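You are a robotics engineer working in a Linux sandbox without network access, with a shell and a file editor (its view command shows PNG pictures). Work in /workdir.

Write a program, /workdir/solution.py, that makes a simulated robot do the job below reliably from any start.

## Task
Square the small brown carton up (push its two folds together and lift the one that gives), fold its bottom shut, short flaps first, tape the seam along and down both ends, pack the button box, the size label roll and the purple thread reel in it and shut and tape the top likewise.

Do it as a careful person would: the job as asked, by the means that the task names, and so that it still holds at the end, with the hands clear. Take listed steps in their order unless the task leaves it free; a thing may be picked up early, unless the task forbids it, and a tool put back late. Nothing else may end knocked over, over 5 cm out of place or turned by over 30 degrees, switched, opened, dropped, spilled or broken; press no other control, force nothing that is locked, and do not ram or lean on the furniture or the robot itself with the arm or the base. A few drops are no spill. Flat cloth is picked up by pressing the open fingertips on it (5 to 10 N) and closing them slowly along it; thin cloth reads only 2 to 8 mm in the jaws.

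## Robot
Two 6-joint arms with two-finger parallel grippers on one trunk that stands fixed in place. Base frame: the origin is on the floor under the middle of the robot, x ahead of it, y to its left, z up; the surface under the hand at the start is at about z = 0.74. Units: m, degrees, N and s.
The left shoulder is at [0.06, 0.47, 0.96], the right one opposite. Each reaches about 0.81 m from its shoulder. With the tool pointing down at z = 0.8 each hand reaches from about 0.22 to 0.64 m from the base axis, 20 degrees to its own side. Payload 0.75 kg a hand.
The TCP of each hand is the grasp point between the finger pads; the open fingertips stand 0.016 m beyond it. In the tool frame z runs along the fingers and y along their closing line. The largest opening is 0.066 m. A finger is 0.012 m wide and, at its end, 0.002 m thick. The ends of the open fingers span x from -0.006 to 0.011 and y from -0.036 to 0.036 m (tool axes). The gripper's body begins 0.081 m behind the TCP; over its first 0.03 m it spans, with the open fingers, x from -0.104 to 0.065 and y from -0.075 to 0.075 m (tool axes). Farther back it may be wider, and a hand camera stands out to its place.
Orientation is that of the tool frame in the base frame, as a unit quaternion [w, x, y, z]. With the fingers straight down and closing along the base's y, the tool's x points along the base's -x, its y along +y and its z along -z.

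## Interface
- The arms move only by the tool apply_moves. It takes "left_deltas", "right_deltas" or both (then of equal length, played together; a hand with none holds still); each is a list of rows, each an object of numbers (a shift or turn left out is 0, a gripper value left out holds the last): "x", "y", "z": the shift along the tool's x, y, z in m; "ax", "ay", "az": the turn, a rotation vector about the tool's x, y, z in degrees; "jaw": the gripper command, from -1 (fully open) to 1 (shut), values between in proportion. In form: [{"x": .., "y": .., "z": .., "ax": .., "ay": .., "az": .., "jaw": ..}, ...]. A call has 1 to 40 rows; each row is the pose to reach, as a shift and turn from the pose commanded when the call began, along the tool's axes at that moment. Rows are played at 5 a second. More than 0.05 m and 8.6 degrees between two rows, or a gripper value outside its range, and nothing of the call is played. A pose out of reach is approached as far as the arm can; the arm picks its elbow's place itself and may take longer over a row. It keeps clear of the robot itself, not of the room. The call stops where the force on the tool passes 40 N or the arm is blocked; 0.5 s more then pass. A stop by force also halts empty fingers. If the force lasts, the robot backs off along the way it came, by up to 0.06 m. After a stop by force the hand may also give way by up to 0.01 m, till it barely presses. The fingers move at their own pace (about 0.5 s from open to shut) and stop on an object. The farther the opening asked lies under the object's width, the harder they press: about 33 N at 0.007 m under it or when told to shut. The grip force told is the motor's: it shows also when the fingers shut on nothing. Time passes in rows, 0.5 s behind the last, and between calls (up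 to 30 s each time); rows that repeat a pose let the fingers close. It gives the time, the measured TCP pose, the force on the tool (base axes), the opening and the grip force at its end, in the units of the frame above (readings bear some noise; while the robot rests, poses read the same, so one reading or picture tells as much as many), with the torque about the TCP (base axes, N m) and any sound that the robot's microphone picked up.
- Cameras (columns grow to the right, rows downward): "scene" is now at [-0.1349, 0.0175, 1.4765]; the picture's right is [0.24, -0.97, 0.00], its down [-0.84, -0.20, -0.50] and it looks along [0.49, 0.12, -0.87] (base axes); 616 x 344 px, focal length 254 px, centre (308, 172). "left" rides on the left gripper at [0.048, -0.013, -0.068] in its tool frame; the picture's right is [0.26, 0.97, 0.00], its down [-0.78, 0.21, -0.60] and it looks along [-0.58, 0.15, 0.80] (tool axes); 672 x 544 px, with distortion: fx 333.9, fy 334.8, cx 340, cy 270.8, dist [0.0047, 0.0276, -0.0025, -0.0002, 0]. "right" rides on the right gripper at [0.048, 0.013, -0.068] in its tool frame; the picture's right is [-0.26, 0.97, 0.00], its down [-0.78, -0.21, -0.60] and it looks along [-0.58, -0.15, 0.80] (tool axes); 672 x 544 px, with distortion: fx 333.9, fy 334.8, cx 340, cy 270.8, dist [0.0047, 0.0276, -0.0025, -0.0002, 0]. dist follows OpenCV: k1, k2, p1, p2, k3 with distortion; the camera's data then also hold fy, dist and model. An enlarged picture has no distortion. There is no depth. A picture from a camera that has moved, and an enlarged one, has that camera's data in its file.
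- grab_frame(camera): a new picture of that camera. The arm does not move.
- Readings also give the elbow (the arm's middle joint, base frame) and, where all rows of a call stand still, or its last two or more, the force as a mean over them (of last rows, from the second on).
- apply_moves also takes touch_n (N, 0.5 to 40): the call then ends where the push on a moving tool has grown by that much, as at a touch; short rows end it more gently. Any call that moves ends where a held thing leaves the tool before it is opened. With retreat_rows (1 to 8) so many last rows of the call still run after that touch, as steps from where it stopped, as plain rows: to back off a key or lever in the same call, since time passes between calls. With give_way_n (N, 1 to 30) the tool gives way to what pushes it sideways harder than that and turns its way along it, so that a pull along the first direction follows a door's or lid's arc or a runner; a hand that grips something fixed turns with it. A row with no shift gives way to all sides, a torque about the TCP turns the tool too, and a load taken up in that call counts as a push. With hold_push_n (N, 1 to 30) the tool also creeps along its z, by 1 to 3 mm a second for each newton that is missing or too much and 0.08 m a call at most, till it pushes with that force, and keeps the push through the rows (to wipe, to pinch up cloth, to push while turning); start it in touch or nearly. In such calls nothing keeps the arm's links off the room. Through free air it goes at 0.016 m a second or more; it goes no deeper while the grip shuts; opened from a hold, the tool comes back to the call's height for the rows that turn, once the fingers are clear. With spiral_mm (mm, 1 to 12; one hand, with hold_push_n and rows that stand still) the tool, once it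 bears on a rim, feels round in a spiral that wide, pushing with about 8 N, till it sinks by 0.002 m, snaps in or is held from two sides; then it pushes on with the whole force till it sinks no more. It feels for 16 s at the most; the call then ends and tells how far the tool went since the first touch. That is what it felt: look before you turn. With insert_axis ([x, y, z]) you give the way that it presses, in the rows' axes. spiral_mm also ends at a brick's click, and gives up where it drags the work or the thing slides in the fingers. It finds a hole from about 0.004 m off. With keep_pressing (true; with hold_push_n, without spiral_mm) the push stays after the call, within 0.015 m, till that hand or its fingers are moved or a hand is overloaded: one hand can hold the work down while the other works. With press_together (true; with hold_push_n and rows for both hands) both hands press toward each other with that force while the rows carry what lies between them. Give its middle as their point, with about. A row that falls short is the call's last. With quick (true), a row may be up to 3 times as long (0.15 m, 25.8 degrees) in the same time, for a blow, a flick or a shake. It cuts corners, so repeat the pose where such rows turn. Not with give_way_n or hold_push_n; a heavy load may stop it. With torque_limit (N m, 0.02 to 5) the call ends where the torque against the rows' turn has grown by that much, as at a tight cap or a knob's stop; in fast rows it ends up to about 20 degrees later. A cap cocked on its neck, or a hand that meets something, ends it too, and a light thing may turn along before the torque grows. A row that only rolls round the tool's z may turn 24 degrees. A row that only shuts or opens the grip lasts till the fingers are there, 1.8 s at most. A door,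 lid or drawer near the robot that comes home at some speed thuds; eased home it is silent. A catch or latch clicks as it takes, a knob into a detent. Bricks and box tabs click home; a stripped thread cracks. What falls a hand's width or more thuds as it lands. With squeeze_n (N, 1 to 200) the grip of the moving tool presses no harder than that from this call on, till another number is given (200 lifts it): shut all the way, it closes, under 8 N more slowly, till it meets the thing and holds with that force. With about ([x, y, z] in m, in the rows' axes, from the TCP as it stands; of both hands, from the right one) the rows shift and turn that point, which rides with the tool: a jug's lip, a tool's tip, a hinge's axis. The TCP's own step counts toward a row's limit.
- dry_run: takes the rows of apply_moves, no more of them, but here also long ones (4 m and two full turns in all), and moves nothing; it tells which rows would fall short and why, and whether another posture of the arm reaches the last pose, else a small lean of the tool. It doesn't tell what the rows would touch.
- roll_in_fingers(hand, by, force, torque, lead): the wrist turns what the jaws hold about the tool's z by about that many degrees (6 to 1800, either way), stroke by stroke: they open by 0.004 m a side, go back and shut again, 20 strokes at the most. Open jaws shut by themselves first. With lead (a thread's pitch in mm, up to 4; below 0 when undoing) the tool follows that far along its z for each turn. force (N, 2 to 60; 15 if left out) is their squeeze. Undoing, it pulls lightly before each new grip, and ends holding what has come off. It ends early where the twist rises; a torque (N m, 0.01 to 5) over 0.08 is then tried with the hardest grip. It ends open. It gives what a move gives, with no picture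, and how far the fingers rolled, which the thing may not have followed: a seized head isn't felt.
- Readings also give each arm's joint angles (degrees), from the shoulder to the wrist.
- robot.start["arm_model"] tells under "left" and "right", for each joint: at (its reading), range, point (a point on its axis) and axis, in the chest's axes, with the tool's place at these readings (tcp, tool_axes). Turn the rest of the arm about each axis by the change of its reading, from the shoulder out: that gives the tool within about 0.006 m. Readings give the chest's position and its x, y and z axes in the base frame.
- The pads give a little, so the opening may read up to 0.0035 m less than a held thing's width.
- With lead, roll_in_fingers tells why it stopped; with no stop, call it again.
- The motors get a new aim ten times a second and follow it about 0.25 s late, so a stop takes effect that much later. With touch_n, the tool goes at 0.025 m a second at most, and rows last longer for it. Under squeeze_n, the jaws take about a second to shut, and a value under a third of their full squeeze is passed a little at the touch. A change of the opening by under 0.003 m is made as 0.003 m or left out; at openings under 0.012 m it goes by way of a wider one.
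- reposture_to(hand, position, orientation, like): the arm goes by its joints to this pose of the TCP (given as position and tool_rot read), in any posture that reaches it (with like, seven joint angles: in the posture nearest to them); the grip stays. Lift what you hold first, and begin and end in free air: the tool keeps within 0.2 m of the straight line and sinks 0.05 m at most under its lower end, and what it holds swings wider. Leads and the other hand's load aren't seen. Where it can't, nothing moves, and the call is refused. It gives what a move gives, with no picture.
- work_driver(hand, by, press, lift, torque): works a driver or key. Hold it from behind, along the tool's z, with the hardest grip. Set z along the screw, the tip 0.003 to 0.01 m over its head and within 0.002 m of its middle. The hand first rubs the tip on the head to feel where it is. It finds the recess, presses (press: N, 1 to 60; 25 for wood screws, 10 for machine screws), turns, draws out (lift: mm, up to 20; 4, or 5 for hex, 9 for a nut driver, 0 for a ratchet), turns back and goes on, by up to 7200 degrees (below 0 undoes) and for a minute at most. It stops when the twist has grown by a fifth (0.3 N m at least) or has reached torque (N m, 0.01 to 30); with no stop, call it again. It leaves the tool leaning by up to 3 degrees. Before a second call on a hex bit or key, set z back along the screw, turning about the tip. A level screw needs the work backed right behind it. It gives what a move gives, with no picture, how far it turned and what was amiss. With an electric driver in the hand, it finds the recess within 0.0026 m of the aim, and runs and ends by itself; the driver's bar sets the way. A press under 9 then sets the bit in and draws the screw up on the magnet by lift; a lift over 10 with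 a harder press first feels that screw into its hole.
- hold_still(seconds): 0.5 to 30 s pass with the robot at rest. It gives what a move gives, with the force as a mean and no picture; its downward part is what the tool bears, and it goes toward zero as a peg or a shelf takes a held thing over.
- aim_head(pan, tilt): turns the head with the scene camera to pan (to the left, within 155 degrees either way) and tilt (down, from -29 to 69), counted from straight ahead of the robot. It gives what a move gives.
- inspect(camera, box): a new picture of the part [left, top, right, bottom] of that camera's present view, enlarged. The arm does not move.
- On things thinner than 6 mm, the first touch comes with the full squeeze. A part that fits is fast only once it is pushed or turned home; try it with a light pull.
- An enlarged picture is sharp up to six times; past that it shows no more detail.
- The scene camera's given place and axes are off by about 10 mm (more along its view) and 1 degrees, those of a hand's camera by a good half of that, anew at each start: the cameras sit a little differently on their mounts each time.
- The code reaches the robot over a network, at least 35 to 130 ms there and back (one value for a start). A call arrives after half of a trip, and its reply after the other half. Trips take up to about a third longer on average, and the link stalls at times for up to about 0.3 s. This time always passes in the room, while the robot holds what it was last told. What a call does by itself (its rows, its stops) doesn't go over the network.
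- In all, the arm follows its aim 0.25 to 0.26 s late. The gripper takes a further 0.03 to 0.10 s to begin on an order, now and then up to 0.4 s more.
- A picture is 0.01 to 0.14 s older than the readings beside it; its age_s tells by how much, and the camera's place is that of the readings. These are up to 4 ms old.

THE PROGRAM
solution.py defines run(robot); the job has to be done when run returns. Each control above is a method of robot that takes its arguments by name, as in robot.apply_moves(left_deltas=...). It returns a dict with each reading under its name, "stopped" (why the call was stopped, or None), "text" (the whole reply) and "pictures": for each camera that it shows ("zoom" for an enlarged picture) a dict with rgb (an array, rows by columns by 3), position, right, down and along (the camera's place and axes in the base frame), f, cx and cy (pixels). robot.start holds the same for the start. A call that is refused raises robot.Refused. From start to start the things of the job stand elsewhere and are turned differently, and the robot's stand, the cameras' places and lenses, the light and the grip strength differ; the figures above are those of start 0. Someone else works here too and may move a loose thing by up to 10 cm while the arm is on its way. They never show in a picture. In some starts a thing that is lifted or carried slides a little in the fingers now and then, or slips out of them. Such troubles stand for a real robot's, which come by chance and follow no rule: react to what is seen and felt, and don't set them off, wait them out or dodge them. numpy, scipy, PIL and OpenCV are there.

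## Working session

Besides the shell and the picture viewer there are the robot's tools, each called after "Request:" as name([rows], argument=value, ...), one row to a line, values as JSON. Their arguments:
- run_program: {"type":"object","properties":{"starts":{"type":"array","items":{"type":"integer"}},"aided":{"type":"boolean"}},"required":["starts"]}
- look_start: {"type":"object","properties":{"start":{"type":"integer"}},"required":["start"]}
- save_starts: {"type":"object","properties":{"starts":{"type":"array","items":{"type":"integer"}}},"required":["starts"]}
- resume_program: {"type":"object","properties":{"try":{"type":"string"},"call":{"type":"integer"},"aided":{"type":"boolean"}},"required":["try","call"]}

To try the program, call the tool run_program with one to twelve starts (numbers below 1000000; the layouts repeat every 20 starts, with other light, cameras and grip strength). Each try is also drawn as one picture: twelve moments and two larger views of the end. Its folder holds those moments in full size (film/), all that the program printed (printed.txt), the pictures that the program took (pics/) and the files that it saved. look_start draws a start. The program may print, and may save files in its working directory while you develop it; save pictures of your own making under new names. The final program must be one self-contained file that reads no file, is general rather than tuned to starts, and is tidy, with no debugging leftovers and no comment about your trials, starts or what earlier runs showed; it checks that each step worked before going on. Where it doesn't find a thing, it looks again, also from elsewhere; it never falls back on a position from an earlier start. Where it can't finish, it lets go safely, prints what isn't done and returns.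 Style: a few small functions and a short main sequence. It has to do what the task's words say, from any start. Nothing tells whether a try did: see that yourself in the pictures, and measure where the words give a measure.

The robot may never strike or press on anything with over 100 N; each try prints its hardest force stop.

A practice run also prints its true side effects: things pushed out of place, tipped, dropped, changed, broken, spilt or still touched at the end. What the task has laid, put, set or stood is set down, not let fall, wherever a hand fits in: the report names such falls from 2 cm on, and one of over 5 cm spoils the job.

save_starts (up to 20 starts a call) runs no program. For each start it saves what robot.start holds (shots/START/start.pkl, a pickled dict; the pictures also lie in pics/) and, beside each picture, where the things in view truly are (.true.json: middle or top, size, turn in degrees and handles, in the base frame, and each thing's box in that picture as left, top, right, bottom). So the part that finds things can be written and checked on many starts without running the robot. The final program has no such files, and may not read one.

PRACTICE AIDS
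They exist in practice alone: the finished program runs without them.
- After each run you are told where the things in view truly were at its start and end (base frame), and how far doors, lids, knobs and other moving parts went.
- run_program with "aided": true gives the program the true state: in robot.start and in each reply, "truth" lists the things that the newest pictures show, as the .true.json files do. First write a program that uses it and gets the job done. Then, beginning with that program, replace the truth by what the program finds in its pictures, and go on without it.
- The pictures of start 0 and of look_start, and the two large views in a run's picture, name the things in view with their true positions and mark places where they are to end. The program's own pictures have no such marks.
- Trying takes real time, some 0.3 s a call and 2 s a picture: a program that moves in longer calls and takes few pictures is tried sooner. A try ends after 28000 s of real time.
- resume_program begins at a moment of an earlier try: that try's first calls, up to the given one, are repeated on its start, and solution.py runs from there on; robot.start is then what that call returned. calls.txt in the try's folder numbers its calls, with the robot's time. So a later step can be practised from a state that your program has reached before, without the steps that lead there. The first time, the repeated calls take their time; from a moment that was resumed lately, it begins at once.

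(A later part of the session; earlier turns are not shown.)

```bash
cd /workdir && cat src/c_cal.py src/d_square.py
```

```text
# ---------------------------------------------------------------- calibration

# fingertip position, yaw and pitch of the left hand, then of the right one
CALIBRATION_POSES = [((0.35, 0.08, 0.89), -90, 12, (0.33, -0.31, 0.89), 90, 12),
                     ((0.39, -0.03, 0.89), -90, 25, (0.37, -0.32, 0.88), 62, 25),
                     ((0.33, -0.05, 0.84), -90, 45, (0.43, -0.18, 0.84), 90, 40),
                     ((0.40, 0.00, 0.84), -120, 55, (0.30, -0.15, 0.83), 120, 55),
                     ((0.42, 0.07, 0.85), -120, 60, (0.39, -0.14, 0.83), 145, 55),
                     ((0.27, 0.07, 0.90), -120, 55, (0.37, -0.31, 0.90), 150, 70),
                     ((0.27, 0.06, 0.94), -150, 12, (0.26, -0.24, 0.97), 150, 55)]
CAMERA_SPREAD = [0.013, 0.01, 0.013, 0.018, 0.018, 0.018]
JOINT_SPREAD = [1.5, 0.8, 1.0, 4.0, 1.5]
PANS = (-15, -35, 10)


def survey(rig):
    """Parks the arms, balances the colours and finds the flat carton, turning the head if need be."""
    rig.park(rig.left, rig.right)
    for pan in PANS:
        view = rig.overview(pan)
        for points in view.blobs(view.colour(20, 44, 0.28) & (view.val > 0.3), 0.03, TABLE)[:3]:
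            columns, rows = np.round(view.project(points)).astype(int).T
            rig.colour_gain = CARD_COLOUR / np.median(view.rgb[rows, columns], axis=0)
            rig.carton = find_flat(View(view.picture, rig.camera_error, rig.colour_gain))
            if rig.carton:
                return
        rig.colour_gain = np.ones(3)
    raise Failed('the carton was not found')


def fold_pixels(view, flat):
    """The pixels of the flat carton's two folds; their true distance tells how far off the camera is."""
    solids, votes = lying_carton(), view.votes(view.card & ~view.tape)
    x, y, yaw, stretch, _ = climb(lambda k: view.support(placed([s * [k[3], k[4], 1] for s in solids], *k[:3]), votes),
                                  [*flat.fold[:2], flat.yaw, 1, 1], [0.004, 0.004, 1, 0.012, 0.012])
    return view.project(np.array([x, y, TABLE + 0.007]) + np.outer([0, stretch * (LENGTH + WIDTH)], heading(yaw)))


def fit_calibration(rig, shots, within, ruler):
    """Fits the camera's error and the joint offsets to the fingertips that lie near where they are expected."""
    def apply(k):
        rig.camera_error, rig.left.offsets[:5], rig.right.offsets[:5] = k[:6], k[6:11], k[11:]
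        for view in [ruler[0]] + [shot[0] for shot in shots]:
            view.place(rig.camera_error)

    def misses(k):
        apply(k * spread)
        tips = [(view.project(arm.forward(q + arm.error(q))[0]) - pixel) / view.f / 0.0015 for view, arm, q, pixel in seen]
        length = norm(np.diff(ruler[0].ground(ruler[1], TABLE + 0.007), axis=0))
        return np.concatenate([*tips, [(length - LENGTH - WIDTH) / 0.0015]])

    def softened(k):
        miss = misses(k)
        return np.concatenate([np.sign(miss) * np.sqrt(4 * np.log1p(miss ** 2 / 4)), k])

    spread = np.array(CAMERA_SPREAD + 2 * JOINT_SPREAD)
    seen = [(view, arm, q, find_fingertip(view, *arm.forward(q + arm.error(q)), within)) for view, arm, q in shots]
    seen = [shot for shot in seen if shot[3] is not None]
    rough = least_squares(lambda k: np.concatenate([misses(k) / 3, k]), np.zeros(16), loss='soft_l1').x
    miss = misses(least_squares(softened, rough).x)[:-1].reshape(-1, 2)
    return [arm for (_, arm, _, _), m in zip(seen, miss) if norm(m) < 3]


def calibrate(rig):
    """Shows the fingertips to the camera in several postures, so that hands and pictures agree."""
    view = rig.look(rig.carton.point(0.16), 0.28)
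    ruler, shots = (view, fold_pixels(view, fit_flat(view, rig.carton))), []
    for nudge in (0 * Y, 0.03 * X - 0.04 * Y):
        for poses in CALIBRATION_POSES:
            goals = {arm: (nudge + p, aim(yaw, pitch), SHUT) for arm, (p, yaw, pitch) in ((rig.left, poses[:3]), (rig.right, poses[3:]))}
            rig.travel(goals)
            view = rig.look((rig.left.p + rig.right.p) / 2, norm(rig.left.p - rig.right.p) / 2 + 0.12)
            shots += [(view, arm, arm.read_joints()) for arm in goals]
        rig.park(rig.left, rig.right, clear=0)
        fit_calibration(rig, shots, 0.06, ruler)
        agreed = fit_calibration(rig, shots, 0.012, ruler)
        if min(agreed.count(rig.left), agreed.count(rig.right)) >= 5:
            return
    raise Failed('the camera does not show the fingertips')


def locate(rig, thing):
    """Finds a thing where it was last seen, or else anywhere on the table, turning the head if need be."""
    if thing.middle is not None and find_thing(rig.look(thing.middle, 0.3), thing):
        return
    for pan in PANS:
        if find_thing(rig.overview(pan), thing):
            find_thing(rig.look(thing.middle, 0.3), thing)
            rig.turn_head(PANS[0])
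            return
    raise Failed(f'{thing.name} was not found')


def has_moved(rig, thing):
    """A last look at a thing, past the hand that is about to take it."""
    seen = replace(thing)
    find_thing(rig.look(thing.middle, 0.3), seen)
    return norm(seen.middle - thing.middle) > 0.012


def see_flat(rig):
    """The flat carton as it lies now."""
    flat = find_flat(rig.look(rig.carton.point(0.16), 0.3)) or find_flat(rig.overview(PANS[0]))
    if not flat:
        raise Failed('the carton was lost from sight')
    rig.carton = flat
    return flat


def see_lifted(rig, flat):
    """The lying carton, which may be opened or tilted."""
    view = rig.look(flat.point(0.16, 0, 0.05), 0.3)
    votes = view.votes(view.card & ~view.tape)
    fits = [fit_flat(view, replace(flat, opening=opening, tilt=tilt), lifted=True) for opening, tilt in ((48, 0), (22, 0), (2, 15))]
    return max(fits, key=lambda fit: view.support(fit.solids(), votes))


def see_box(rig, free=None):
    """The standing carton as it is now; it is sought farther round if it is not where it was."""
    for reach, half_width in ((0.03, 0.36), (0.12, 0.5)):
        old, view = rig.carton, rig.look(rig.carton.point(0, 0, -0.03), half_width)
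        view.hide(rig.right.where() + cuboid(*[(-0.04, 0.04)] * 3))
        votes, shifts = box_votes(view), np.arange(-reach, reach + 0.01, 0.03)

        def support(box):
            return view.support(box.solids(), votes)

        guesses = [max((replace(old, middle=old.middle + [x, y, 0], yaw=old.yaw + turn) for x, y in product(shifts, shifts)), key=support)
                   for turn in (0, -15, 15, -35, 35)]
        box = max((fit_box(view, votes, guess, free) for guess in guesses), key=support)
        if view.share(box.solids(), view.card) > 0.85:
            rig.carton = box
            return box
    raise Failed('the carton was lost from sight')


def find_everything(rig):
    view = rig.overview(PANS[0])
    rig.back = leaflet_front(view) or see_flat(rig).fold[0] + 0.15
    rig.gun, rig.goods = tape_gun(), [button_box(), reel(), label_roll()]
    for thing in [rig.gun] + rig.goods:
        find_thing(view, thing)
        locate(rig, thing)


# ---------------------------------------------------------------- squaring up

SEAM_YAW = -33
WALL_MIDDLE = RIM_ON_FLAPS - HEIGHT / 2


def pin(flat, height):
    """The left hand's pose just short of the ledge by which the lower board sticks out."""
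    v = flat.axes[1]
    return flat.point(0.108, -EDGE - 0.008, height), rot(v, -28) @ frame(sin(27) * v - cos(27) * Z, v)


def flat_place(rig, flat):
    """The nearest place where the flat carton lies clear of the deck and the gun and in both hands' reach."""
    y = np.clip(flat.fold[1], max(-0.075, rig.gun.middle[1] + 0.473), 0.16)
    least_x = 0.41 - rig.left.deck_room(*pin(Flat(np.array([0.41, y, TABLE]), -90), 0.01))
    return Flat(np.array([np.clip(flat.point(0.16)[0], least_x + 0.004, 0.48), y, TABLE]), -90)


def drag_into_reach(rig):
    """Drags the flat carton under pressed fingertips to where both hands can get at it; it turns only as it slides."""
    for attempt in range(5):
        flat = see_flat(rig)
        goal = flat_place(rig, flat)
        near = norm(goal.point(0.16) - flat.point(0.16)) < 0.012 + 0.003 * attempt and abs(goal.yaw - flat.yaw) < 5 + 2 * attempt
        if near and rig.left.deck_room(*pin(flat, 0.01)) > 0:
            return
        ways = [(arm, [(f.point(along, 0, 0.025), aim(f.yaw + 90, 90)) for f in (flat, goal)])
                for along in (0.155, 0.2, 0.11) for arm in (rig.right, rig.left)]
        arm, ((start, R), (end, turned)) = max(ways, key=lambda way: min(8, way[0].margin(way[1])))
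        rig.travel({arm: (start + 0.055 * Z, R, OPEN)})
        arm.move(start)
        rig.settle(arm)
        pressed = arm.feel() - 0.012
        detour = (start + end) / 2 - max(0, 0.04 - norm(end - start) / 2) * Y
        arm.follow([(at_height(start, pressed),), (at_height(detour, pressed), turned), (at_height(end, pressed),)], step=0.005, turn=1.5)
        for _ in range(2):
            arm.shift((end - arm.where()) * [1, 1, 0], step=0.003)
        arm.move(arm.where() + 0.03 * Z, step=0.005)
        rig.park(arm)
    raise Failed('the carton could not be brought into reach')


def lifter(flat, lower_tip, pitch, jaw=OPEN):
    """The right hand with its lower fingertip at a point, set to lift the carton's right fold."""
    (u, v), slant = flat.axes, np.interp(flat.fold[1], [-0.02, 0.11], [30, 10])
    R = rot(v, -pitch) @ frame(sin(slant) * v - cos(slant) * u, Z)
    return lower_tip + jaw / 2 * R[:, 1], R, jaw


def lifter_arc(flat, angles):
    """The right hand's way round the crease between the two lower walls."""
    radii, pitches = np.interp(angles, [0, 60], [0.115, 0.106]), np.interp(angles, [15, 40], [38, 30])
    return [lifter(flat, flat.point(LENGTH + r * cos(a), -0.07, r * sin(a)), pitch) for a, r, pitch in zip(angles, radii, pitches)]


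def lift_fold(rig, flat, pin_height):
    """The left hand pins the lower board by the ledge that sticks out; the right pushes its fold in and up."""
    left, right, (u, v) = rig.left, rig.right, flat.axes
    (ledge, R), beside = pin(flat, 0.02), lifter(flat, flat.point(LENGTH + WIDTH + 0.008, -0.07, 0.02), 38)
    ready = {left: (ledge, R, SHUT), right: beside}
    rig.travel({arm: (p + 0.1 * Z + 0.02 * v, R, jaw) for arm, (p, R, jaw) in ready.items()})
    rig.move({arm: [pose] for arm, pose in ready.items()}, step=0.02)
    rig.settle(left, right)
    floor = replace(flat, fold=flat.fold + (right.feel() - beside[0][2] + 0.02) * Z)
    ledge = at_height(ledge, left.feel() + pin_height)
    left.move(ledge + 0.016 * Z - 0.003 * v, R, step=0.005)
    left.creep([ledge + ahead * v + up * Z for ahead, up in ((-0.002, 0.009), (0, 0.004), (0.003, 0.001), (0.006, 0), (0.01, 0), (0.014, -0.001))])
    left.follow([(left.p + 0.004 * v - 0.008 * Z,), (left.p + 0.008 * v - 0.024 * Z,)], step=0.002)
    right.follow(lifter_arc(floor, [0]), step=0.004)
    rig.move({right: lifter_arc(floor, np.linspace(2, 48, 24)), left: [(left.p + k * v,) for k in np.linspace(0, 0.012, 24)]})
    opened = see_lifted(rig, flat).opening > 35
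    right.follow(lifter_arc(floor, np.linspace(48, 12 * opened, 14)))
    right.shift(0.05 * u + 0.015 * Z, step=0.01)
    left.follow([(left.p + 0.024 * Z - 0.016 * v,), (left.p + 0.04 * Z - 0.03 * v,), (left.p + 0.13 * Z - 0.03 * v,)], step=0.006)
    rig.park(left, right)
    return opened


def ease_open(rig, arm):
    arm.follow([(None, None, jaw) for jaw in np.arange(0.004, 0.036, 0.0032).repeat(2)] + [(None, None, OPEN)])


def stand_up(rig, flat):
    """Pinches the right fold and stands the carton on its top flaps, its far end first so that it comes to stand level."""
    arm = rig.right
    diagonal = norm(LENGTH * X + WIDTH * heading(flat.opening))
    stages = [(diagonal + 0.02, 4, OPEN)] + [(diagonal - 0.028, a, OPEN) for a in np.linspace(4, 26, 10)]
    stages += [(diagonal - 0.028, 26, jaw) for jaw in np.linspace(0.06, 0, 10)]
    path = [lifter(flat, flat.point(r * cos(a), 0, r * sin(a)), 41 - a / 2, jaw) for r, a, jaw in stages]
    rig.travel({arm: (path[0][0] + 0.08 * Z, *path[0][1:])})
    arm.move(path[0][0], step=0.015)
    rig.settle(arm, within=0.003)
    arm.follow(path, step=0.01)
    fold = np.array([min(0.45, rig.back - 0.145), min(flat.fold[1] - 0.02, max(rig.gun.middle[1] + 0.37, -0.04)), TABLE])
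    if arm.reading('width') > 0.003:
        p, R, _ = lifter(replace(flat, yaw=-90), fold - 0.288 * Y + 0.19 * Z, 0, SHUT)
        arm.move(p, R, step=0.015, turn=4)
        arm.move(R=rot(X, -5) @ rot(Y, 90) @ R)
        arm.move(at_height(p, WALL_MIDDLE - 0.012), step=0.004)
    held = arm.reading('width') > 0.003
    ease_open(rig, arm)
    arm.shift(0.01 * Z - 0.06 * Y, step=0.01)
    rig.park(arm)
    if held:
        rig.carton = Box(fold - 0.157 * Y, -97, angle=13)
    return held


def open_and_stand(rig):
    for pin_height in (0.007, 0.0055, 0.009, 0.007, 0.0045):
        drag_into_reach(rig)
        if lift_fold(rig, rig.carton, pin_height) and stand_up(rig, see_lifted(rig, rig.carton)):
            return
    raise Failed('the carton would not open')


def overbend(rig, box, angle):
    """Pushes the two folds together, with the flanks of the shut fingers, till the walls stand at an angle."""
    arms, folds = (rig.left, rig.right), [at_height(box.corner(k, k), WALL_MIDDLE) for k in (-1, 1)]
    line = unit(folds[1] - folds[0])
    flanks = {arm: np.array([0, -0.012 * arm.side, -0.025]) for arm in arms}

    def push(by, share=0.5, **options):
        rig.move({rig.left: [(rig.left.p + share * by * line,)], rig.right: [(rig.right.p - (1 - share) * by * line,)]}, **options)

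    def excess():
        diagonal = norm(LENGTH * X + WIDTH * heading(angle)) + BOARD
        return norm(rig.left.where(flanks[rig.left]) - rig.right.where(flanks[rig.right])) - diagonal

    turns = {rig.left: aim(yaw_of(line) + 52, 25), rig.right: aim(yaw_of(line) + 138, 30)}
    rig.travel({arm: (fold - turns[arm] @ flanks[arm] - 0.025 * arm.side * line + 0.13 * Z, turns[arm], SHUT)
                for arm, fold in zip(arms, folds)})
    rig.move({arm: [(arm.p - 0.13 * Z,)] for arm in arms}, step=0.02)
    rig.settle(*arms)
    push(0.05, step=0.004)
    push(excess(), share=0.15, step=0.004)
    for _ in range(3):
        push(np.clip(excess(), 0, 0.02), step=0.002)
    rig.wait(30)
    rig.carton = Box(at_height(sum(arm.where(flanks[arm]) for arm in arms) / 2, TABLE), yaw_of(line) - 37)
    push(-0.14, step=0.004)
    rig.park(*arms, clear=1.0)


def square_up(rig):
    angle = 128
    for _ in range(4):
        box = see_box(rig, 'angle')
        if box.angle > 86:
            return
        overbend(rig, box, angle)
        angle += 3
    raise Failed('the carton would not stay square')


def carrying_paths(box, middle, turn):
    """The ways in which a hand that pinches one of the upright flaps can shift and turn the carton."""
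    stages = [replace(box, middle=box.middle + k * (middle - box.middle), yaw=box.yaw + k * turn) for k in np.linspace(0, 1, 9)]
    upright = [(0, 1), (0, -1)] + [(1, 0), (-1, 0)] * (not any(box.short_flaps))
    for side, flip, lean in product(upright, (1, -1), (0, -25, 25)):
        walls = [stage.wall(*side) for stage in stages]
        yield [(hinge + 0.03 * Z, rot(inward, lean) @ frame(-Z, flip * inward)) for hinge, inward in walls]


def work_spot(rig):
    """Where the carton is folded and taped: in the left hand's reach, off the leaflet, and beside the goods if may be."""
    x = np.clip(rig.back - 0.19, 0.355, 0.41)
    beside_goods = min([thing.middle[1] - 0.17 for thing in rig.goods], default=0)
    return np.array([x, np.clip(beside_goods, 0.7 * x - 0.418, -0.11), TABLE])


def set_in_place(rig):
    """Turns the carton, by an upright flap, so that its seam runs as the tape gun needs it."""
    arm, spot = rig.right, rig.spot
    for _ in range(4):
        box = see_box(rig, 'angle')
        turn = wrap(SEAM_YAW - box.yaw, 180)
        if norm(spot - box.middle) < 0.015 and abs(turn) < 5 and 78 < box.angle < 94:
            rig.carton = replace(box, yaw=SEAM_YAW - turn, angle=90)
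            return
        turns = [turn] + [turn - 180 * np.sign(turn)] * int(abs(turn) > 70)
        turn, path = max(((t, path) for t in turns for path in carrying_paths(box, spot, t)),
                         key=lambda way: min(arm.margin(way[1]), 25) + 40 * -way[1][0][1][2, 2])
        (p, R), end = path[0], path[-1][0]
        rig.travel({arm: (p + 0.08 * Z, R, 0.05)})
        arm.move(p, step=0.012)
        rig.settle(arm)
        arm.grip(SHUT)
        arm.follow([(p + 0.014 * Z, R) for p, R in path] + [(end,)], step=0.015, turn=4)
        arm.grip(0.045)
        arm.shift(0.07 * Z, step=0.015)
        rig.carton = replace(box, middle=spot, yaw=box.yaw + turn, angle=88)
        rig.park(arm)
    raise Failed('the carton could not be turned')
```

```bash
cd /workdir && cat src/e_shut.py
```

```text
# ---------------------------------------------------------------- folding

def bending_path(hinge, inward, upright, lean, fold):
    """The hand first leans over with the pinched flap, then opens and presses it on with the outer fingertip."""
    axis = np.cross(Z, inward)
    # fold, lean, jaw and how far below the flap the hand aims
    keys = [(0, 0, 0, 0.002), (lean, lean, 0, 0.01), (lean + 4, lean, 0.008, 0.01), (lean + 17, lean - 6, 0.04, 0.009), (fold, 0, 0.04, 0.005)]
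    stages = np.vstack([np.linspace(a, b, count + 1)[1:] for a, b, count in zip(keys, keys[1:], (11, 1, 4, 10))])
    return [(hinge + rot(axis, a) @ (0.043 * Z - 0.0015 * inward) - load * Z + rot(axis, b) @ inward * jaw / 2, rot(axis, b) @ upright, jaw)
            for a, b, jaw, load in stages]


def bend_flap(rig, hinge, inward, lean, fold):
    arm = rig.right
    upright = max((frame(-Z, k * inward) for k in (1, -1)), key=lambda R: arm.margin(bending_path(hinge, inward, R, 25, fold)))
    path = max((bending_path(hinge, inward, upright, lean - less, fold) for less in (0, 3, 6, 9)), key=lambda way: min(0, arm.margin(way)))
    rig.travel({arm: (hinge + 0.1 * Z, upright, 0.045)})
    arm.move(hinge + 0.043 * Z, step=0.012)
    rig.settle(arm)
    arm.grip(SHUT)
    arm.follow(path, step=0.01, turn=6)


def crease(rig, hinge, inward):
    """Straddles the wall and its bent flap and squeezes them together; tells whether the flap stayed under the finger."""
    arm, astride = rig.right, hinge + 0.011 * inward
    arm.move(astride + 0.045 * Z, jaw=OPEN)
    rig.settle(arm)
    arm.move(astride - 0.027 * Z, step=0.008)
    arm.move(astride - 0.034 * Z, jaw=0.052, step=0.002)
    rig.settle(arm)
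    arm.grip(0.03)
    creased = arm.reading('width') < 0.038
    rig.wait(30 if creased else 0.5)
    arm.grip(0.05 if creased else OPEN)
    arm.shift(0.07 * Z, step=0.004)
    return creased


def fold_short_flap(rig, side):
    """Bends a short flap in and creases it against its wall, so that it stays down."""
    arm, box = rig.right, see_box(rig)
    hinge, inward = box.wall(side, 0)
    hinge = hinge + 0.015 * box.axes[1]
    bend_flap(rig, hinge, inward, 58, 115)
    arm.shift(0.06 * Z, step=0.008)
    if not any(crease(rig, hinge - back * inward, inward) for back in (0, 0.005, 0.009)):
        raise Failed('a short flap would not stay folded')
    rig.carton = box.with_flap('short_flaps', side, 90)
    rig.park(arm, clear=box.rim + FLAP + 0.03)


def fold_short_flaps(rig):
    set_in_place(rig)
    for side in (-1, 1):
        fold_short_flap(rig, side)


def fold_long_flap(rig, arm):
    """Lays the shut fingers' underside on the edge of the long flap on the arm's side and leads that edge down."""
    box, load = see_box(rig, 'long_flaps'), 0.028 if arm is rig.left else 0.015
    (hinge, inward), first = box.wall(0, arm.side), box.long_flaps[arm is rig.left]

    def pose(fold, below):
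        R = aim(box.yaw + 33 - 90 * arm.side, np.interp(fold, [35, 85], [10, 45]))
        return hinge + FLAP * (cos(fold) * Z + sin(fold) * inward) - R @ [0.0105, 0, -0.017] - below * Z, R, SHUT

    rig.travel({arm: pose(first, -0.04 - FLAP * (1 - cos(first)))})
    arm.move(*pose(first, -0.01), step=0.01)
    rig.settle(arm)
    arm.follow([pose(first + 2, 0.004), pose(first + 8, 0.6 * load)], step=0.004)
    arm.follow([pose(fold, load) for fold in np.linspace(first + 16, 90, 12)], step=0.004)
    rig.wait(20)
    arm.follow([pose(80, 0), pose(55, -0.01), pose(55, -0.05)], step=0.006)
    rig.carton = box.with_flap('long_flaps', arm.side, 55)
    rig.park(arm, clear=0)


def fold_long_flaps(rig):
    set_in_place(rig)
    for arm in (rig.right, rig.left):
        fold_long_flap(rig, arm)
    if min(see_box(rig, 'long_flaps').long_flaps) < 38:
        raise Failed('the long flaps did not stay folded')


# ---------------------------------------------------------------- taping

# the gun lies on its side: x from the handle toward the roller, z along the roller
GUN_GRIP = np.array([0.0583, 0, 0.0107]), frame(sin(40) * X - cos(40) * Z, -Y)
ROLLER = np.array([0.2345, -0.031, 0.029])
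GUN_TAPE = [np.vstack([cylinder(0.0125, (0.005, 0.053), *ROLLER[:2]), cuboid((0.1717,), (0.053,), (0.005, 0.053))]),
            cylinder(0.0505, (0.005, 0.053), 0.128, 0.028)]
GUN_HULL = np.vstack([*GUN_TAPE, cuboid((-0.06,), (-0.011, 0.011), (0.011, 0.047))])


def in_hand(points, grip):
    """Points of the gun in the tool's frame."""
    return (points - grip[0]) @ grip[1]


def gun_pose(box, grip, along, above_rim, pitch, across=0.0):
    """The hand's pose that puts the gun's roller at a place on the seam's line, with the gun pitched down."""
    u, v = box.axes
    nose = cos(pitch) * u - sin(pitch) * Z
    R = np.column_stack([nose, np.cross(-v, nose), -v]) @ grip[1]
    return box.point(along, across, above_rim) - R @ in_hand(ROLLER, grip), R


def gun_aloft(rig):
    """The pose by way of which the gun is carried to the carton and back."""
    y = min(rig.gun.middle[1], rig.carton.middle[1] - 0.38)
    return gun_pose(Box(np.array([0.45, y, TABLE]), SEAM_YAW), GUN_GRIP, 0, 0.05, 65)


def gun_lying(rig, gun, grip=GUN_GRIP):
    """The hand's way from above down to the lying gun, rolled a little where the wrist would be at its limit."""
    p = gun.point(*grip[0])
    ways = [[(p + up * Z, rot(Z, gun.yaw) @ rot(X, roll) @ rot(Y, -raised) @ GUN_GRIP[1]) for up, raised in ((0.075, 10), (0.045, 4), (0, 0))]
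            for roll in (0, 4, -4)]
    return max(ways, key=lambda way: min(0, rig.right.margin(way)))


def see_grip(rig):
    """How the gun has come to sit in the hand, seen against the bare table beside the carton; None if it has slipped too far."""
    def grip(k):
        return GUN_GRIP[0] + k[0] * X, rot(Y, k[1]) @ GUN_GRIP[1]

    def solids(k):
        return [p + in_hand(points, grip(k)) @ R.T for points in GUN_TAPE]

    arm = rig.right
    arm.move(*gun_pose(rig.carton, GUN_GRIP, 0.12, 0.87 - rig.carton.rim, 85, across=-0.17))
    view, (p, R) = rig.look(arm.where(in_hand(ROLLER, GUN_GRIP)) + 0.03 * Z, 0.25), arm.measured()
    votes = view.votes(view.card | view.masks['red'])
    fits = [climb(lambda k: view.support(solids(k), votes), [0, turn], [0.004, 1.5]) for turn in (-3, -12, 6)]
    slid, turned = max(fits, key=lambda k: view.support(solids(k), votes))
    return grip((slid, turned)) if abs(slid) < 0.02 and -24 < turned < 6 else None


def take_gun(rig):
    """Picks the gun up and sees how it sits; tells whether it is fit to work with."""
    arm, (above, near, lying) = rig.right, gun_lying(rig, rig.gun)
    rig.travel({arm: (*above, OPEN)})
    arm.move(*near, step=0.012)
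    rig.settle(arm)
    if has_moved(rig, rig.gun) or not arm.move(*lying, step=0.005):
        raise Dropped('the tape gun is not where it was')
    rig.gun_home = rig.gun_home or replace(rig.gun)
    arm.take(0.016)
    arm.hull = np.vstack([HAND_HULL, in_hand(GUN_HULL, GUN_GRIP)])
    arm.follow([near, above], step=0.01)
    rig.travel({arm: gun_aloft(rig)})
    rig.grip = see_grip(rig)
    return rig.grip is not None


def put_gun_back(rig):
    arm, (above, near, lying) = rig.right, gun_lying(rig, rig.gun_home, rig.grip or GUN_GRIP)
    arm.move(*gun_aloft(rig))
    rig.travel({arm: above})
    rig.settle(arm)
    arm.follow([near, lying], step=0.005)
    arm.grip(OPEN)
    arm.follow([near, above], step=0.015)
    rig.park(arm, clear=0)


def sliding_paths(gun, home):
    """The ways in which a hand that holds the handle from above can slide the lying gun home."""
    turn = wrap(home.yaw - gun.yaw)
    stages = [replace(gun, middle=gun.point(0.09) + k * (home.point(0.09) - gun.point(0.09)) - 0.09 * heading(gun.yaw + k * turn),
                      yaw=gun.yaw + k * turn) for k in np.linspace(0, 1, 13)]
    for count, flip, lean in product((13, 7), (1, -1), (0, 20, 40, -15)):
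        R = frame(sin(lean) * X - cos(lean) * Z, flip * Y)
        yield [(stage.point(0.035 + 0.0005 * lean, 0, 0.014), rot(Z, stage.yaw) @ R) for stage in stages[:count]]


def tidy_gun(rig):
    """Finds the gun, and slides it back to where it was first found if it has fallen elsewhere."""
    arm, home = rig.right, rig.gun_home
    for _ in range(4):
        locate(rig, rig.gun)
        if home is None or norm(rig.gun.point(0.09) - home.point(0.09)) < 0.025 and abs(wrap(rig.gun.yaw - home.yaw)) < 12:
            return
        path = max(sliding_paths(rig.gun, home), key=lambda way: min(5, arm.margin(way)) + len(way) / 3)
        rig.travel({arm: (path[0][0] + 0.09 * Z, path[0][1], OPEN)})
        rig.settle(arm)
        arm.move(path[0][0], step=0.008)
        arm.grip(SHUT)
        arm.follow([(p + 0.004 * Z, R) for p, R in path] + path[-1:], step=0.012, turn=4)
        arm.grip(OPEN)
        rig.park(arm)


def hold_down(rig, along, across, above, R, jaw):
    """Brings the left fingertips in from the side and presses them on the carton's top."""
    arm, box = rig.left, rig.carton
    rig.travel({arm: (box.point(along, 0.11, 0.07), R, jaw)})
    arm.move(box.point(along, 0.075, above))
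    rig.settle(arm, within=0.003)
    arm.move(box.point(along, across, above), step=0.012)
    arm.move(box.point(along, across, -0.029), step=0.004)


def let_up(rig):
    rig.left.move(at_height(rig.left.p, rig.carton.rim + 0.03), step=0.005)
    rig.left.follow([(rig.left.p + 0.09 * rig.carton.axes[1] + up * Z,) for up in (0, 0.04)])


def roll(rig, *places, step=0.004):
    """Leads the gun's roller through places on the seam's line; gives where it ends up: along, across and above it."""
    rig.right.follow([gun_pose(rig.carton, rig.grip, *place) for place in places], step=step, turn=2.5)
    return (rig.right.where(in_hand(ROLLER, rig.grip)) - rig.carton.point(0)) @ rot(Z, rig.carton.yaw)


def tape_far_end(rig):
    """Rolls up the far wall, harder each time, till the tape is heard to come off the roll, and over the edge."""
    roll(rig, (0.135, 0.05, 90, -0.15), (0.135, 0.05, 97), step=0.02)
    for load in (0.026, 0.032, 0.038):
        roll(rig, (0.13, -0.055, 97), step=0.012)
        rig.settle(rig.right, point=in_hand(ROLLER, rig.grip))
        rig.heard, pressed = '', 0.085
        for above in (-0.055, -0.049, -0.045, -0.03, -0.008):
            pressed = roll(rig, (pressed, above, 97, 0.006))[0] - load
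        if rig.heard.count('rip') > 1 and rig.heard.endswith('rip'):
            roll(rig, (0.084, 0.01, 97), (0.084, 0.032, 97), (0.068, 0.032, 97))
            return True
        roll(rig, (0.135, -0.008, 97))
    return False


def tape_top(rig):
    """Rolls along the seam; half way, the left hand changes over from before the roller to behind it."""
    rig.heard = ''
    pressed = roll(rig, (0.068, -0.002, 97))[2] - 0.016
    roll(rig, (0.064, pressed, 97), (-0.005, pressed, 97))
    let_up(rig)
    roll(rig, (-0.02, pressed, 80))
    hold_down(rig, 0.05, 0.01, 0.025, aim(rig.carton.yaw - 65, 26), SHUT)
    roll(rig, (-0.1, pressed, 85, 0.005), (-0.115, 0.005, 85, 0.005))
    return 'snap' not in rig.heard


def tape_near_end(rig):
    """Turns the gun round the edge, rolls down the near wall and pulls away till the tape parts."""
    places = [(-0.122, 0.008, 70), (-0.126, 0.008, 42), (-0.128, -0.02, 42), (-0.088, -0.022, 42), (-0.088, -0.048, 42)]
    roll(rig, *[(*place, 0.006) for place in places])
    roll(rig, (-0.135, -0.048, 45), (-0.15, 0, 60), (-0.15, 0.06, 65), step=0.008)


def tape_seam(rig):
    """Holds the flaps down and lays one strip; tells whether the tape was heard to run all the way."""
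    box = see_box(rig, 'long_flaps')
    hold_down(rig, -0.05, 0, 0.07, aim(box.yaw - 47, 38), OPEN)
    rig.carton = replace(box, long_flaps=(90, 90))
    ran = tape_far_end(rig) and tape_top(rig)
    if ran:
        tape_near_end(rig)
    else:
        rig.right.shift(0.08 * Z, step=0.008)
    let_up(rig)
    rig.park(rig.left, clear=0)
    return ran


def tape_shows(rig):
    """Whether the tape is seen to lie all along the seam and down the near wall."""
    box = see_box(rig)
    view, across = rig.look(box.point(0, 0, -0.03), 0.22), (-0.01, 0.01)
    patches = [cuboid((along, along + 0.02), across, (0,)) for along in np.arange(-0.08, 0.07, 0.02)]
    patches += [cuboid((-LENGTH / 2 - BOARD,), across, (-depth, -depth - 0.012)) for depth in (0.008, 0.02)]
    return min(view.share([np.array([box.point(*corner) for corner in patch])], view.tape) for patch in patches) > 0.6


def tape(rig):
    """Tapes the seam, anew where the gun slips or the strip falls short, and leaves the gun in its place."""
    tidy_gun(rig)
    for _ in range(6):
        ran = False
        with rig.attempt():
            ran = take_gun(rig) and tape_seam(rig)
            put_gun_back(rig)
        tidy_gun(rig)
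        if ran and tape_shows(rig):
            return
    raise Failed('the tape would not hold')


# ---------------------------------------------------------------- turning over

def turn_over(rig):
    """Takes the carton between the open jaws of both hands, by two opposite corners, and rolls it over."""
    box, arms = see_box(rig), (rig.left, rig.right)
    u, v = box.axes
    axis, half_diagonal = unit(u - v), (box.corner(1, -1) - box.corner(-1, 1)) / 2
    turn = -86 - yaw_of(axis)

    def poses(middle, gap, turned=0.0, roll=0.0):
        M, pitch = rot(Z, turned) @ rot(axis, roll), 37 * cos(roll)
        return {arm: (middle + arm.side * M @ ((0.033 - 0.006 * abs(sin(pitch))) * axis - half_diagonal - gap * unit(half_diagonal)),
                      M @ aim(yaw_of(arm.side * axis), pitch) @ rot(Z, 180), OPEN) for arm in arms}

    def go(stages, **options):
        return rig.move({arm: [poses(*stage)[arm] for stage in stages] for arm in arms}, **options)

    start, aloft = at_height(box.middle, WALL_MIDDLE - 0.018), np.array([0.42, -0.12, 0.95])
    end = at_height(box.middle, RIM_ON_BOTTOM - HEIGHT / 2 + 0.018)
    rig.travel(poses(start + 0.14 * Z, 0.04))
    go([(start, 0.04)], step=0.015)
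    rig.settle(*arms)
    go([(start, -0.014)], step=0.004)
    go([(start + 0.09 * Z, -0.014), (aloft, -0.014, turn)], step=0.01)
    go([(aloft, -0.014, turn, roll) for roll in np.linspace(0, 180, 38)])
    go([(end + 0.09 * Z, -0.014, turn, 180), (end - 0.004 * Z, -0.014, turn, 180)], step=0.006)
    go([(end, 0.045, turn, 180)], step=0.005)
    rig.carton = Box(box.middle, box.yaw + turn - 90, 90, RIM_ON_BOTTOM)
    rig.park(*arms)
```

```bash
cd /workdir && cat src/f_goods.py src/z_main.py; cat build.sh; cat dev/zdbg.py dev/x2.py dev/x3.py dev/x4.py
```

```text
# ---------------------------------------------------------------- handling the goods

CARRY_HEIGHT = 0.975


def grasp(thing, yaw, pitch):
    """The hand's pose on a thing's top; a long thing is taken nearer to its far end."""
    length, width, height = thing.size
    return thing.point(up=height - 0.016) + 0.4 * (length - width) * heading(yaw), aim(yaw, pitch)


def grasp_yaws(thing):
    return thing.yaw + np.arange(0, 360, 20 if thing.round else 180)


def ease(rig, arm, thing, yaw, pitch):
    """The least room, in mm or degrees, that a grasp leaves to the arm's limits and to the things around."""
    p, R = grasp(thing, yaw, pitch)
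    hand, others = p + HAND_HULL @ R.T, [other for other in rig.goods if other.name != thing.name]
    if isinstance(rig.carton, Box):
        others.append(Thing('', (LENGTH + 0.01, WIDTH + 0.01, HEIGHT + FLAP), [], None, rig.carton.middle, rig.carton.yaw))
    leaflet = (rig.back + 0.55 * (hand[:, 2] - TABLE) - hand[:, 0])[hand[:, 2] > 0.83].min()
    return min(arm.margin([(p, R)]) + 3, 1000 * min(leaflet, arm.deck_room(p, R), *(other.gap(hand) for other in others)))


def packing_grasp(rig, thing, yaws):
    """The right hand's best grasp that is steep enough to stand the thing in the carton: (ease, yaw, pitch)."""
    return max((min(12, ease(rig, rig.right, thing, yaw, pitch)) - abs(pitch - 80) / 4, yaw, pitch)
               for yaw in yaws for pitch in (88, 80, 72, 64))


def pick_up(rig, arm, thing, yaw, pitch):
    p, R = grasp(thing, yaw, pitch)
    rig.travel({arm: (at_height(p, CARRY_HEIGHT), R, OPEN)})
    arm.move(p + 0.06 * Z, R)
    rig.settle(arm)
    if has_moved(rig, thing) or not arm.move(p, step=0.008):
        raise Dropped(f'{thing.name} is not where it was')
    arm.take(thing.size[1] - 0.008)
    arm.move(p + 0.05 * Z, step=0.015)


def set_down(rig, arm, thing, above, pose):
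    """Lowers the held thing from a point above its place, till it is there or stands on something, and lets go."""
    p, R = pose
    arm.move(above, R)
    rig.settle(arm)
    arm.move(p + 0.06 * Z, step=0.008)
    for _ in range(3):
        if arm.move(p, step=0.005, touch_n=15):
            break
    arm.grip(thing.size[1] + 0.01)
    arm.follow([(p + 0.06 * Z, R), (above,)], step=0.01)


def free_places(rig, thing, keep_clear):
    """The thing at each place of bare table that is clear of some points."""
    view = rig.look(np.array([0.42, 0.06, TABLE]), 0.38)
    bare = view.table | (view.outline(placed([1.1 * solid for solid, _, _ in thing.parts], *thing.middle[:2], thing.yaw)) > 0)
    foot = np.vstack([cylinder(0.6 * thing.size[0], (0,)), cylinder(0.02, (0,), -0.035)])
    places = [replace(thing, middle=middle, yaw=60) for middle in cuboid(np.arange(0.29, 0.6, 0.015), np.arange(-0.05, 0.22, 0.015), (TABLE,))]
    return [place for place in places if place.gap(keep_clear) > 0.012 and bare[view.outline([place.middle + foot]) > 0].mean() > 0.97]


def ways_aside(rig, thing, keep_clear):
    """The ways to move a thing to a free place, each with its merit: it is easy, and the right hand can take it from there."""
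    places = [(packing_grasp(rig, place, [place.yaw])[0], place) for place in free_places(rig, thing, keep_clear)]
    for arm, pitch in product((rig.left, rig.right), (80, 70, 60, 50)):
        first, yaw = max((ease(rig, arm, thing, yaw, pitch), yaw) for yaw in grasp_yaws(thing))
        for later, place in sorted(places, key=lambda pair: -pair[0])[:8]:
            second, last_yaw = max((ease(rig, arm, place, yaw, pitch), yaw) for yaw in grasp_yaws(place))
            yield min(first, second, later + 3, 10) + later / 4 + pitch / 10, arm, thing, yaw, pitch, place, last_yaw


def set_aside(rig, things, keep_clear):
    """Moves the handiest of some things to a free place, if there is one."""
    ways = [way for thing in things for way in ways_aside(rig, thing, keep_clear)]
    if ways:
        _, arm, thing, yaw, pitch, place, last_yaw = max(ways, key=lambda way: way[0])
        p, R = grasp(place, last_yaw, pitch)
        height = CARRY_HEIGHT if arm is rig.right and isinstance(rig.carton, Box) else p[2] + 0.085
        with rig.attempt():
            pick_up(rig, arm, thing, yaw, pitch)
            arm.move(at_height(arm.p, height), step=0.02)
            rig.travel({arm: (at_height(p, height), R)})
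            set_down(rig, arm, thing, p + 0.08 * Z, (p - 0.002 * Z, R))
            thing.middle, thing.yaw = place.middle, place.yaw
        locate(rig, thing)


def make_room(rig):
    """Moves the goods off the places that the carton and the left hand are going to need."""
    flat, spot = flat_place(rig, see_flat(rig)), work_spot(rig)
    p, R = pin(flat, 0.007)
    needed = np.vstack([p + HAND_HULL @ R.T, *(cylinder(radius, (TABLE,), *spot[:2]) for radius in (0.05, 0.09, 0.122)),
                        *(flat.point(along, across) for along, across in product((0.025, 0.055), np.linspace(-EDGE, EDGE, 13)))])
    for _ in range(5):
        set_aside(rig, [thing for thing in rig.goods if thing.gap(needed) < 0.004], needed)
    rig.spot = work_spot(rig)


def packing_poses(box, thing, yaw, pitch):
    """The hand's poses that stand the held thing in its slot, leaning so that the hand fits between the flaps."""
    (along, across), (p, R) = thing.slot, grasp(thing, yaw, pitch)
    length, width, height = thing.size
    body = cylinder(width / 2, (0, height)) if thing.round else cuboid((-length / 2, length / 2), (-width / 2, width / 2), (0, height))
    body = (placed([body], *thing.middle[:2], thing.yaw)[0] - p) @ R
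    for slack in (0, 8, -8):
        R = rot(box.axes[1], -np.degrees(6.2 * along)) @ aim(box.yaw + np.copysign(90, across) + slack, 79)
        yield at_height(box.point(along, across) - R @ body.mean(0), TABLE + 2 * BOARD + 0.001 - (body @ R[2]).min()), R


def put_in(rig, thing, yaw, pitch):
    """Stands the held thing on the carton's floor."""
    def best_pose(box):
        return max(packing_poses(box, thing, yaw, pitch), key=lambda pose: min(5, arm.margin([pose])))

    arm = rig.right
    arm.move(at_height(arm.p, CARRY_HEIGHT), step=0.02)
    rig.travel({arm: (at_height(rig.carton.middle, CARRY_HEIGHT), best_pose(rig.carton)[1])})
    box = see_box(rig)
    p, R = best_pose(box)
    above = p + (HEIGHT + FLAP + 0.015) * Z - np.copysign(0.014, thing.slot[1]) * box.axes[1]
    set_down(rig, arm, thing, above, (p, R))


def pack(rig):
    """Puts the goods in with the right hand, the handiest first; what it cannot get at is first brought nearer."""
    set_in_place(rig)
    least_ease = 2
    for _ in range(12):
        see_box(rig)
        for thing in rig.goods:
            locate(rig, thing)
        (room, yaw, pitch), thing = max(((packing_grasp(rig, t, grasp_yaws(t)), t) for t in rig.goods), key=lambda pair: pair[0])
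        if room < least_ease:
            set_aside(rig, rig.goods, cylinder(0.1, (TABLE,), *rig.carton.middle[:2]))
            least_ease -= 3
            continue
        with rig.attempt():
            pick_up(rig, rig.right, thing, yaw, pitch)
            put_in(rig, thing, yaw, pitch)
            rig.goods.remove(thing)
            least_ease = 2
        if not rig.goods:
            return
    raise Failed(' and '.join(thing.name for thing in rig.goods) + ' could not be put in')


# ---------------------------------------------------------------- the job

def shutting(end):
    return [(f'fold the short {end} flaps', fold_short_flaps), (f'fold the long {end} flaps', fold_long_flaps), (f'tape the {end}', tape)]


STEPS = [('find the carton', survey), ('calibrate the camera', calibrate), ('find the gun and the goods', find_everything),
         ('make room', make_room), ('open the carton', open_and_stand), ('square it up', square_up), *shutting('bottom'),
         ('turn the carton over', turn_over), ('pack the goods', pack), *shutting('top')]


def let_go(rig):
    """Lowers whatever is still carried till it stands, opens the hands and takes them away."""
    for arm in (rig.right, rig.left):
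        with suppress(Failed, rig.robot.Refused):
            if arm.carrying:
                arm.move(at_height(arm.p, TABLE + 0.01), step=0.005, touch_n=15)
            arm.grip(OPEN)
            rig.park(arm)


def run(robot):
    rig = Rig(robot)
    for done, (_, step) in enumerate(STEPS):
        try:
            step(rig)
        except (Failed, robot.Refused) as trouble:
            print(f'Stopped, as {trouble}. Not done:', '; '.join(name for name, _ in STEPS[done:]))
            let_go(rig)
            return
    print('The carton is packed and taped.')
#!/bin/bash
# ./build.sh dev/xN.py [run:step]  -> solution.py with the debug layer;  ./build.sh -> final
cd /workdir; cat src/*.py > solution.py
[ -z "$1" ] && { python3 names.py all; exit; }
cat dev/zdbg.py $1 >> solution.py; python3 names.py
if [ -n "$2" ]; then d=$(ls -d runs/${2%%:*}* | head -1); l=$(grep "^${2##*:} " $d/ck.txt | tail -1); set -- $l; echo "RESUME = ($1, '$3')" >> solution.py; echo "resume $(basename $d) call $2"; fi

# ================= debug layer
import builtins, pickle, base64, zlib, os, traceback, time
np.set_printoptions(suppress=True, linewidth=200, precision=3)
_log = open('log.txt', 'w'); _rd = open('reads.pkl', 'wb'); _T = {}; G = [None]
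def log(*a): builtins.print(*a, file=_log, flush=True)
def mm(v): return '(' + ' '.join('%d' % round(1000 * x) for x in v) + ')'
_call = Rig.call
def _logged(self, name, **kw):
    try: r = _call(self, name, **kw)
    except self.robot.Refused as e:
        log('  REFUSED', name, str(e)[:200]); raise
    self.n = getattr(self, 'n', 0) + 1
    new = {t['name'].replace('small brown carton', 'c').strip(): t for t in (r.get('truth') or [])}; _T.update(new)
    pickle.dump((self.n, dict({k: v for k, v in r.items() if k not in ('pictures', 'arm_model')}, sent=(self.left.sent, self.right.sent)), dict(_T), name, self.camera_error, self.colour_gain, self.left.offsets.copy(), self.right.offsets.copy()), _rd); _rd.flush()
    if r.get('heard') and set(r['heard'].split(', ')) != {'rip'}: log('  #%d heard' % self.n, r['heard'])
    if r.get('stopped') and 'touch_n' not in kw: log('  #%d STOP' % self.n, str(r['stopped'])[:120])
    if 'out of reach' in r.get('text', ''): log('  #%d SHORT' % self.n, [l for l in r['text'].split('\n') if 'out of reach' in l][0][:200])
    return r
Rig.call = _logged
def show(tag, *arms):
    rig = G[0]; s = '#%d %s' % (rig.n, tag)
    for a in arms:
        s += ' |%s %s e%s F%s w%.1f' % (a.name[0].upper(), mm(a.where()), mm(a.where() - a.p), mm(np.array(a.reading('ft_force')) / 1000), 1000 * a.reading('width'))
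    log(s)
def tr():
    c = _T.get('c')
    if not c: return
    s = 'true %s yaw %s tilt %s z %s;' % (mm(c['centre']), c['yaw'], c['tilt'], c['foot_top_z'])
    s += ' '.join('%s=%s' % (''.join(w[0] if w not in ('back', 'bottom') else w[:2] for w in k.split()[1:]), v['now']) for k, v in sorted(_T.items()) if 'now' in v and k.startswith('c ') and abs(v['now']) > 0.5)
    log('    ', s)
def true_box():
    c = np.array(_T['c']['centre']); b = np.array(_T['c back wall']['centre'])
    return (c + b) / 2, _T['c']['yaw'], _T['c left wall']['now']
def snap(point=None, half=0.28):
    rig = G[0]; c = rig.carton
    rig.look(point if point is not None else (c.point(0.16, 0, 0.04) if isinstance(c, Flat) else c.point(0)), half); tr()
def checkpoint(rig, k):
    d = {key: v for key, v in vars(rig).items() if key not in ('robot', 'last', 'left', 'right')}
    d['scene'] = dict(rig.scene, rgb=np.zeros((344, 616, 3), np.uint8))
    def plain(v):
        if isinstance(v, list): return [plain(x) for x in v]
        return ('@', type(v).__name__, {a: plain(b) for a, b in vars(v).items()}) if hasattr(v, '__dataclass_fields__') else v
    arms = [{key: v for key, v in vars(a).items() if key != 'rig'} for a in (rig.left, rig.right)]
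    blob = base64.b64encode(zlib.compress(pickle.dumps(({key: plain(v) for key, v in d.items()}, arms, dict(_T))))).decode()
    with open('ck.txt', 'a') as f: f.write('%s %d %s\n' % (k, rig.n, blob))
def begin(robot):
    robot.start.setdefault('pictures', {}).setdefault('scene', None)
    rig = G[0] = Rig(robot); rig.n = 0
    if 'RESUME' not in globals(): return rig, 0
    d, arms, T = pickle.loads(zlib.decompress(base64.b64decode(RESUME[1]))); _T.update(T)
    def rich(v):
        if isinstance(v, list): return [rich(x) for x in v]
        if isinstance(v, tuple) and len(v) == 3 and isinstance(v[0], str) and v[0] == '@':
            o = object.__new__(globals()[v[1]]); vars(o).update({a: rich(b) for a, b in v[2].items()}); return o
        return v
    vars(rig).update({k: rich(v) for k, v in d.items()})
    for a, s in zip((rig.left, rig.right), arms): vars(a).update(s)
    return rig, RESUME[0]
def run_steps(robot, steps):
    rig, first = begin(robot)
    try:
        for k, step in enumerate(steps):
            if k < first: continue
            checkpoint(rig, k); log('== %d %s #%d t=%.0f' % (k, step.__name__, rig.n, rig.last['clock']))
            step(rig); tr()
        checkpoint(rig, len(steps)); log('== end #%d t=%.0f' % (rig.n, rig.last['clock']))
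    except Exception:
        e = sys.exc_info(); log('FAILED', repr(e[1]), ' < '.join('%s:%d' % (f.name, f.lineno) for f in traceback.extract_tb(e[2])[::-1][:5])); tr()
    rig.wait(0.5)
def watch(name, after):
    f = globals()[name]
    def g(*a, **k):
        r = f(*a, **k); after(r, *a, **k); return r
    g.__name__ = name; globals()[name] = g
def _flat(r, *a, **k):
    if 'c' in _T: log('    Flat', mm(r.point(0.095)[:2]), 'yaw %.1f' % r.yaw, 'err', mm((r.point(0.095) - _T['c']['centre'])[:2]), '%.1f' % (r.yaw - _T['c']['yaw']))
watch('see_flat', _flat)
watch('fit_calibration', lambda r, rig, *a: log('    cal', r.count(rig.left), r.count(rig.right), mm(rig.camera_error[:3]), np.degrees(rig.camera_error[3:]).round(1), 'L', rig.left.offsets.round(1), 'R', rig.right.offsets.round(1)) if a[1] < 0.02 else 0)
_N = {'the thread reel': 'purple thread reel', 'the label roll': 'size label roll', 'the button box': 'button box', 'the tape gun': 'red tape gun'}
def _thing(r, rig, th):
    t = _T.get(_N[th.name])
    log('    %s %s %.0f' % (th.name, mm(th.middle[:2]), th.yaw), 'err ' + mm((th.middle - (t['handles'][0] if 'handles' in t else t['centre']))[:2]) if t else '')
watch('locate', _thing)
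import sys
_tf = open('trace.txt', 'w')
def truth_line():
    c = _T.get('c')
    if not c: return ''
    s = '%s y%.0f t%.0f z%s ' % (mm(c['centre']), c['yaw'], c['tilt'], mm(c['foot_top_z']))
    return s + ' '.join('%s=%.0f' % (''.join(w[0] if w not in ('back', 'bottom') else w[:2] for w in k.split()[1:]), v['now']) for k, v in sorted(_T.items()) if 'now' in v and k.startswith('c ') and abs(v['now']) > 2 and 'back wall' not in k and 'right wall' not in k)
_call2 = Rig.call
def _traced(self, name, **kw):
    r = _call2(self, name, **kw)
    f = sys._getframe(1); names = []
    while f and f.f_code.co_name != 'run_steps':
        if f.f_code.co_name not in ('g', '<lambda>', '<genexpr>', '<listcomp>', 'move', 'follow', 'shift'): names.append('%s%d' % (f.f_code.co_name[:9], f.f_lineno) if len(names) else f.f_code.co_name[:9] + str(f.f_lineno))
        f = f.f_back
    s = '#%d t%.0f %s' % (self.n, self.last['clock'], '<'.join(names[:2]))
    for a in (self.left, self.right):
        if a.name + '_deltas' in kw: s += ' |%s %s e%s F%s w%.0f' % (a.name[0].upper(), mm(a.where()), mm(a.where() - a.p), mm(np.array(a.reading('ft_force')) / 1000), 1000 * a.reading('width'))
    g = [t for t in (r.get('truth') or []) if t['name'] == 'red tape gun']
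    if g and len(self.right.hull) > len(HAND_HULL) and 'right_deltas' in kw and 'c back wall' in _T and g[0]['centre'][2] > 0.85:
        g = g[0]; m, yaw, _ = true_box(); m[2] = _T['c']['foot_top_z'][1]; grip = getattr(self, 'grip', None) or GUN_GRIP
        if isinstance(self.carton, Box): m[2] = self.carton.rim
        loc = lambda P: mm((P - m) @ rot(Z, wrap(yaw + 33, 180) - 33)); Gm = self.right.measured()[1] @ grip[1].T
        h = np.array(g['handles'][0]); e = unit(np.array(g['centre']) - h); w = unit(Gm[:, 2] - e * (e @ Gm[:, 2])); A = cos(10.9) * e - sin(10.9) * np.cross(w, e)
        s += ' ROLLER est%s true%s' % (loc(self.right.where(in_hand(ROLLER, grip))), loc(h + 0.2345 * A - 0.031 * np.cross(w, A)))
    t = truth_line()
    if t != getattr(_traced, 'old', ''): s += ' || ' + t; _traced.old = t
    if r.get('heard'): s += ' HEARD ' + str(r['heard'])
    if r.get('stopped'): s += ' STOP ' + ('touch' if 'touch_n' in kw else str(r['stopped'])[:90])
    builtins.print(s, file=_tf, flush=True)
    return r
Rig.call = _traced
def _box(r, *a, **k):
    if 'c back wall' in _T:
        c, yaw, ang = true_box()
        log('    box #%d' % G[0].n, mm(r.middle[:2]), 'yaw %.1f angle %.1f flaps %s' % (r.yaw, r.angle, np.round(r.long_flaps)), 'err', mm((r.middle - c)[:2]), '%.1f' % wrap(r.yaw - yaw, 180), 'true angle', ang)
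watch('see_box', _box)
watch('see_lifted', lambda r, *a: (log('    opened %.0f tilt %.0f' % (r.opening, r.tilt), truth_line()), _flat(r)))
watch('see_grip', lambda r, *a: log('    GRIP', r and (mm(r[0] - GUN_GRIP[0]), turn_between(np.eye(3), r[1] @ GUN_GRIP[1].T).round(1))))
Dropped.__init__ = lambda self, why: (log('  #%d DROPPED' % G[0].n, why), Exception.__init__(self, why))[1]
watch('has_moved', lambda r, rig, th: r and log('    MOVED', th.name))
watch('tape_shows', lambda r, *a: log('    TAPE shows', r))
watch('tape_seam', lambda r, *a: log('    TAPE ran', r))
watch('roll', lambda r, rig, *pl, **k: builtins.print('#%d ROLLER at%s cmd%s' % (rig.n, mm(r), mm(pl[-1][:2])), file=_tf, flush=True))
watch('crease', lambda r, *a: r or log('    CREASE failed'))
def look(rig):
    snap(half=0.22)
TEST = [s for _, s in STEPS] + [look]
def run(robot): run_steps(robot, TEST)
def look(rig):
    snap(half=0.22)
CLOSE = [set_in_place, fold_short_flaps, set_in_place, fold_long_flaps, tape]
TEST = [survey, calibrate, find_everything, make_room, open_and_stand, square_up, *CLOSE, turn_over, set_in_place, pack, *CLOSE, look]
def once(rig):
    tidy_gun(rig); take_gun(rig) and tape_seam(rig); put_gun_back(rig); tape_shows(rig)
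def run(robot): run_steps(robot, TEST[:RESUME[0]] + [once])
def ease_open(rig, arm):
    snap(arm.p + 0.13 * Y, 0.25)
    for jaw in (0.005, 0.009, 0.013, 0.017, 0.021, 0.025, 0.03, 0.035, 0.045, 0.055, 0.066):
        arm.move(jaw=jaw); rig.wait(1); show('jaw %.0f' % (1000 * jaw), arm); log('   ', truth_line())
        if jaw in (0.013, 0.021, 0.035): snap(arm.p + 0.13 * Y, 0.25)
TEST = [s for _, s in STEPS][:5]
def run(robot): run_steps(robot, TEST)
```

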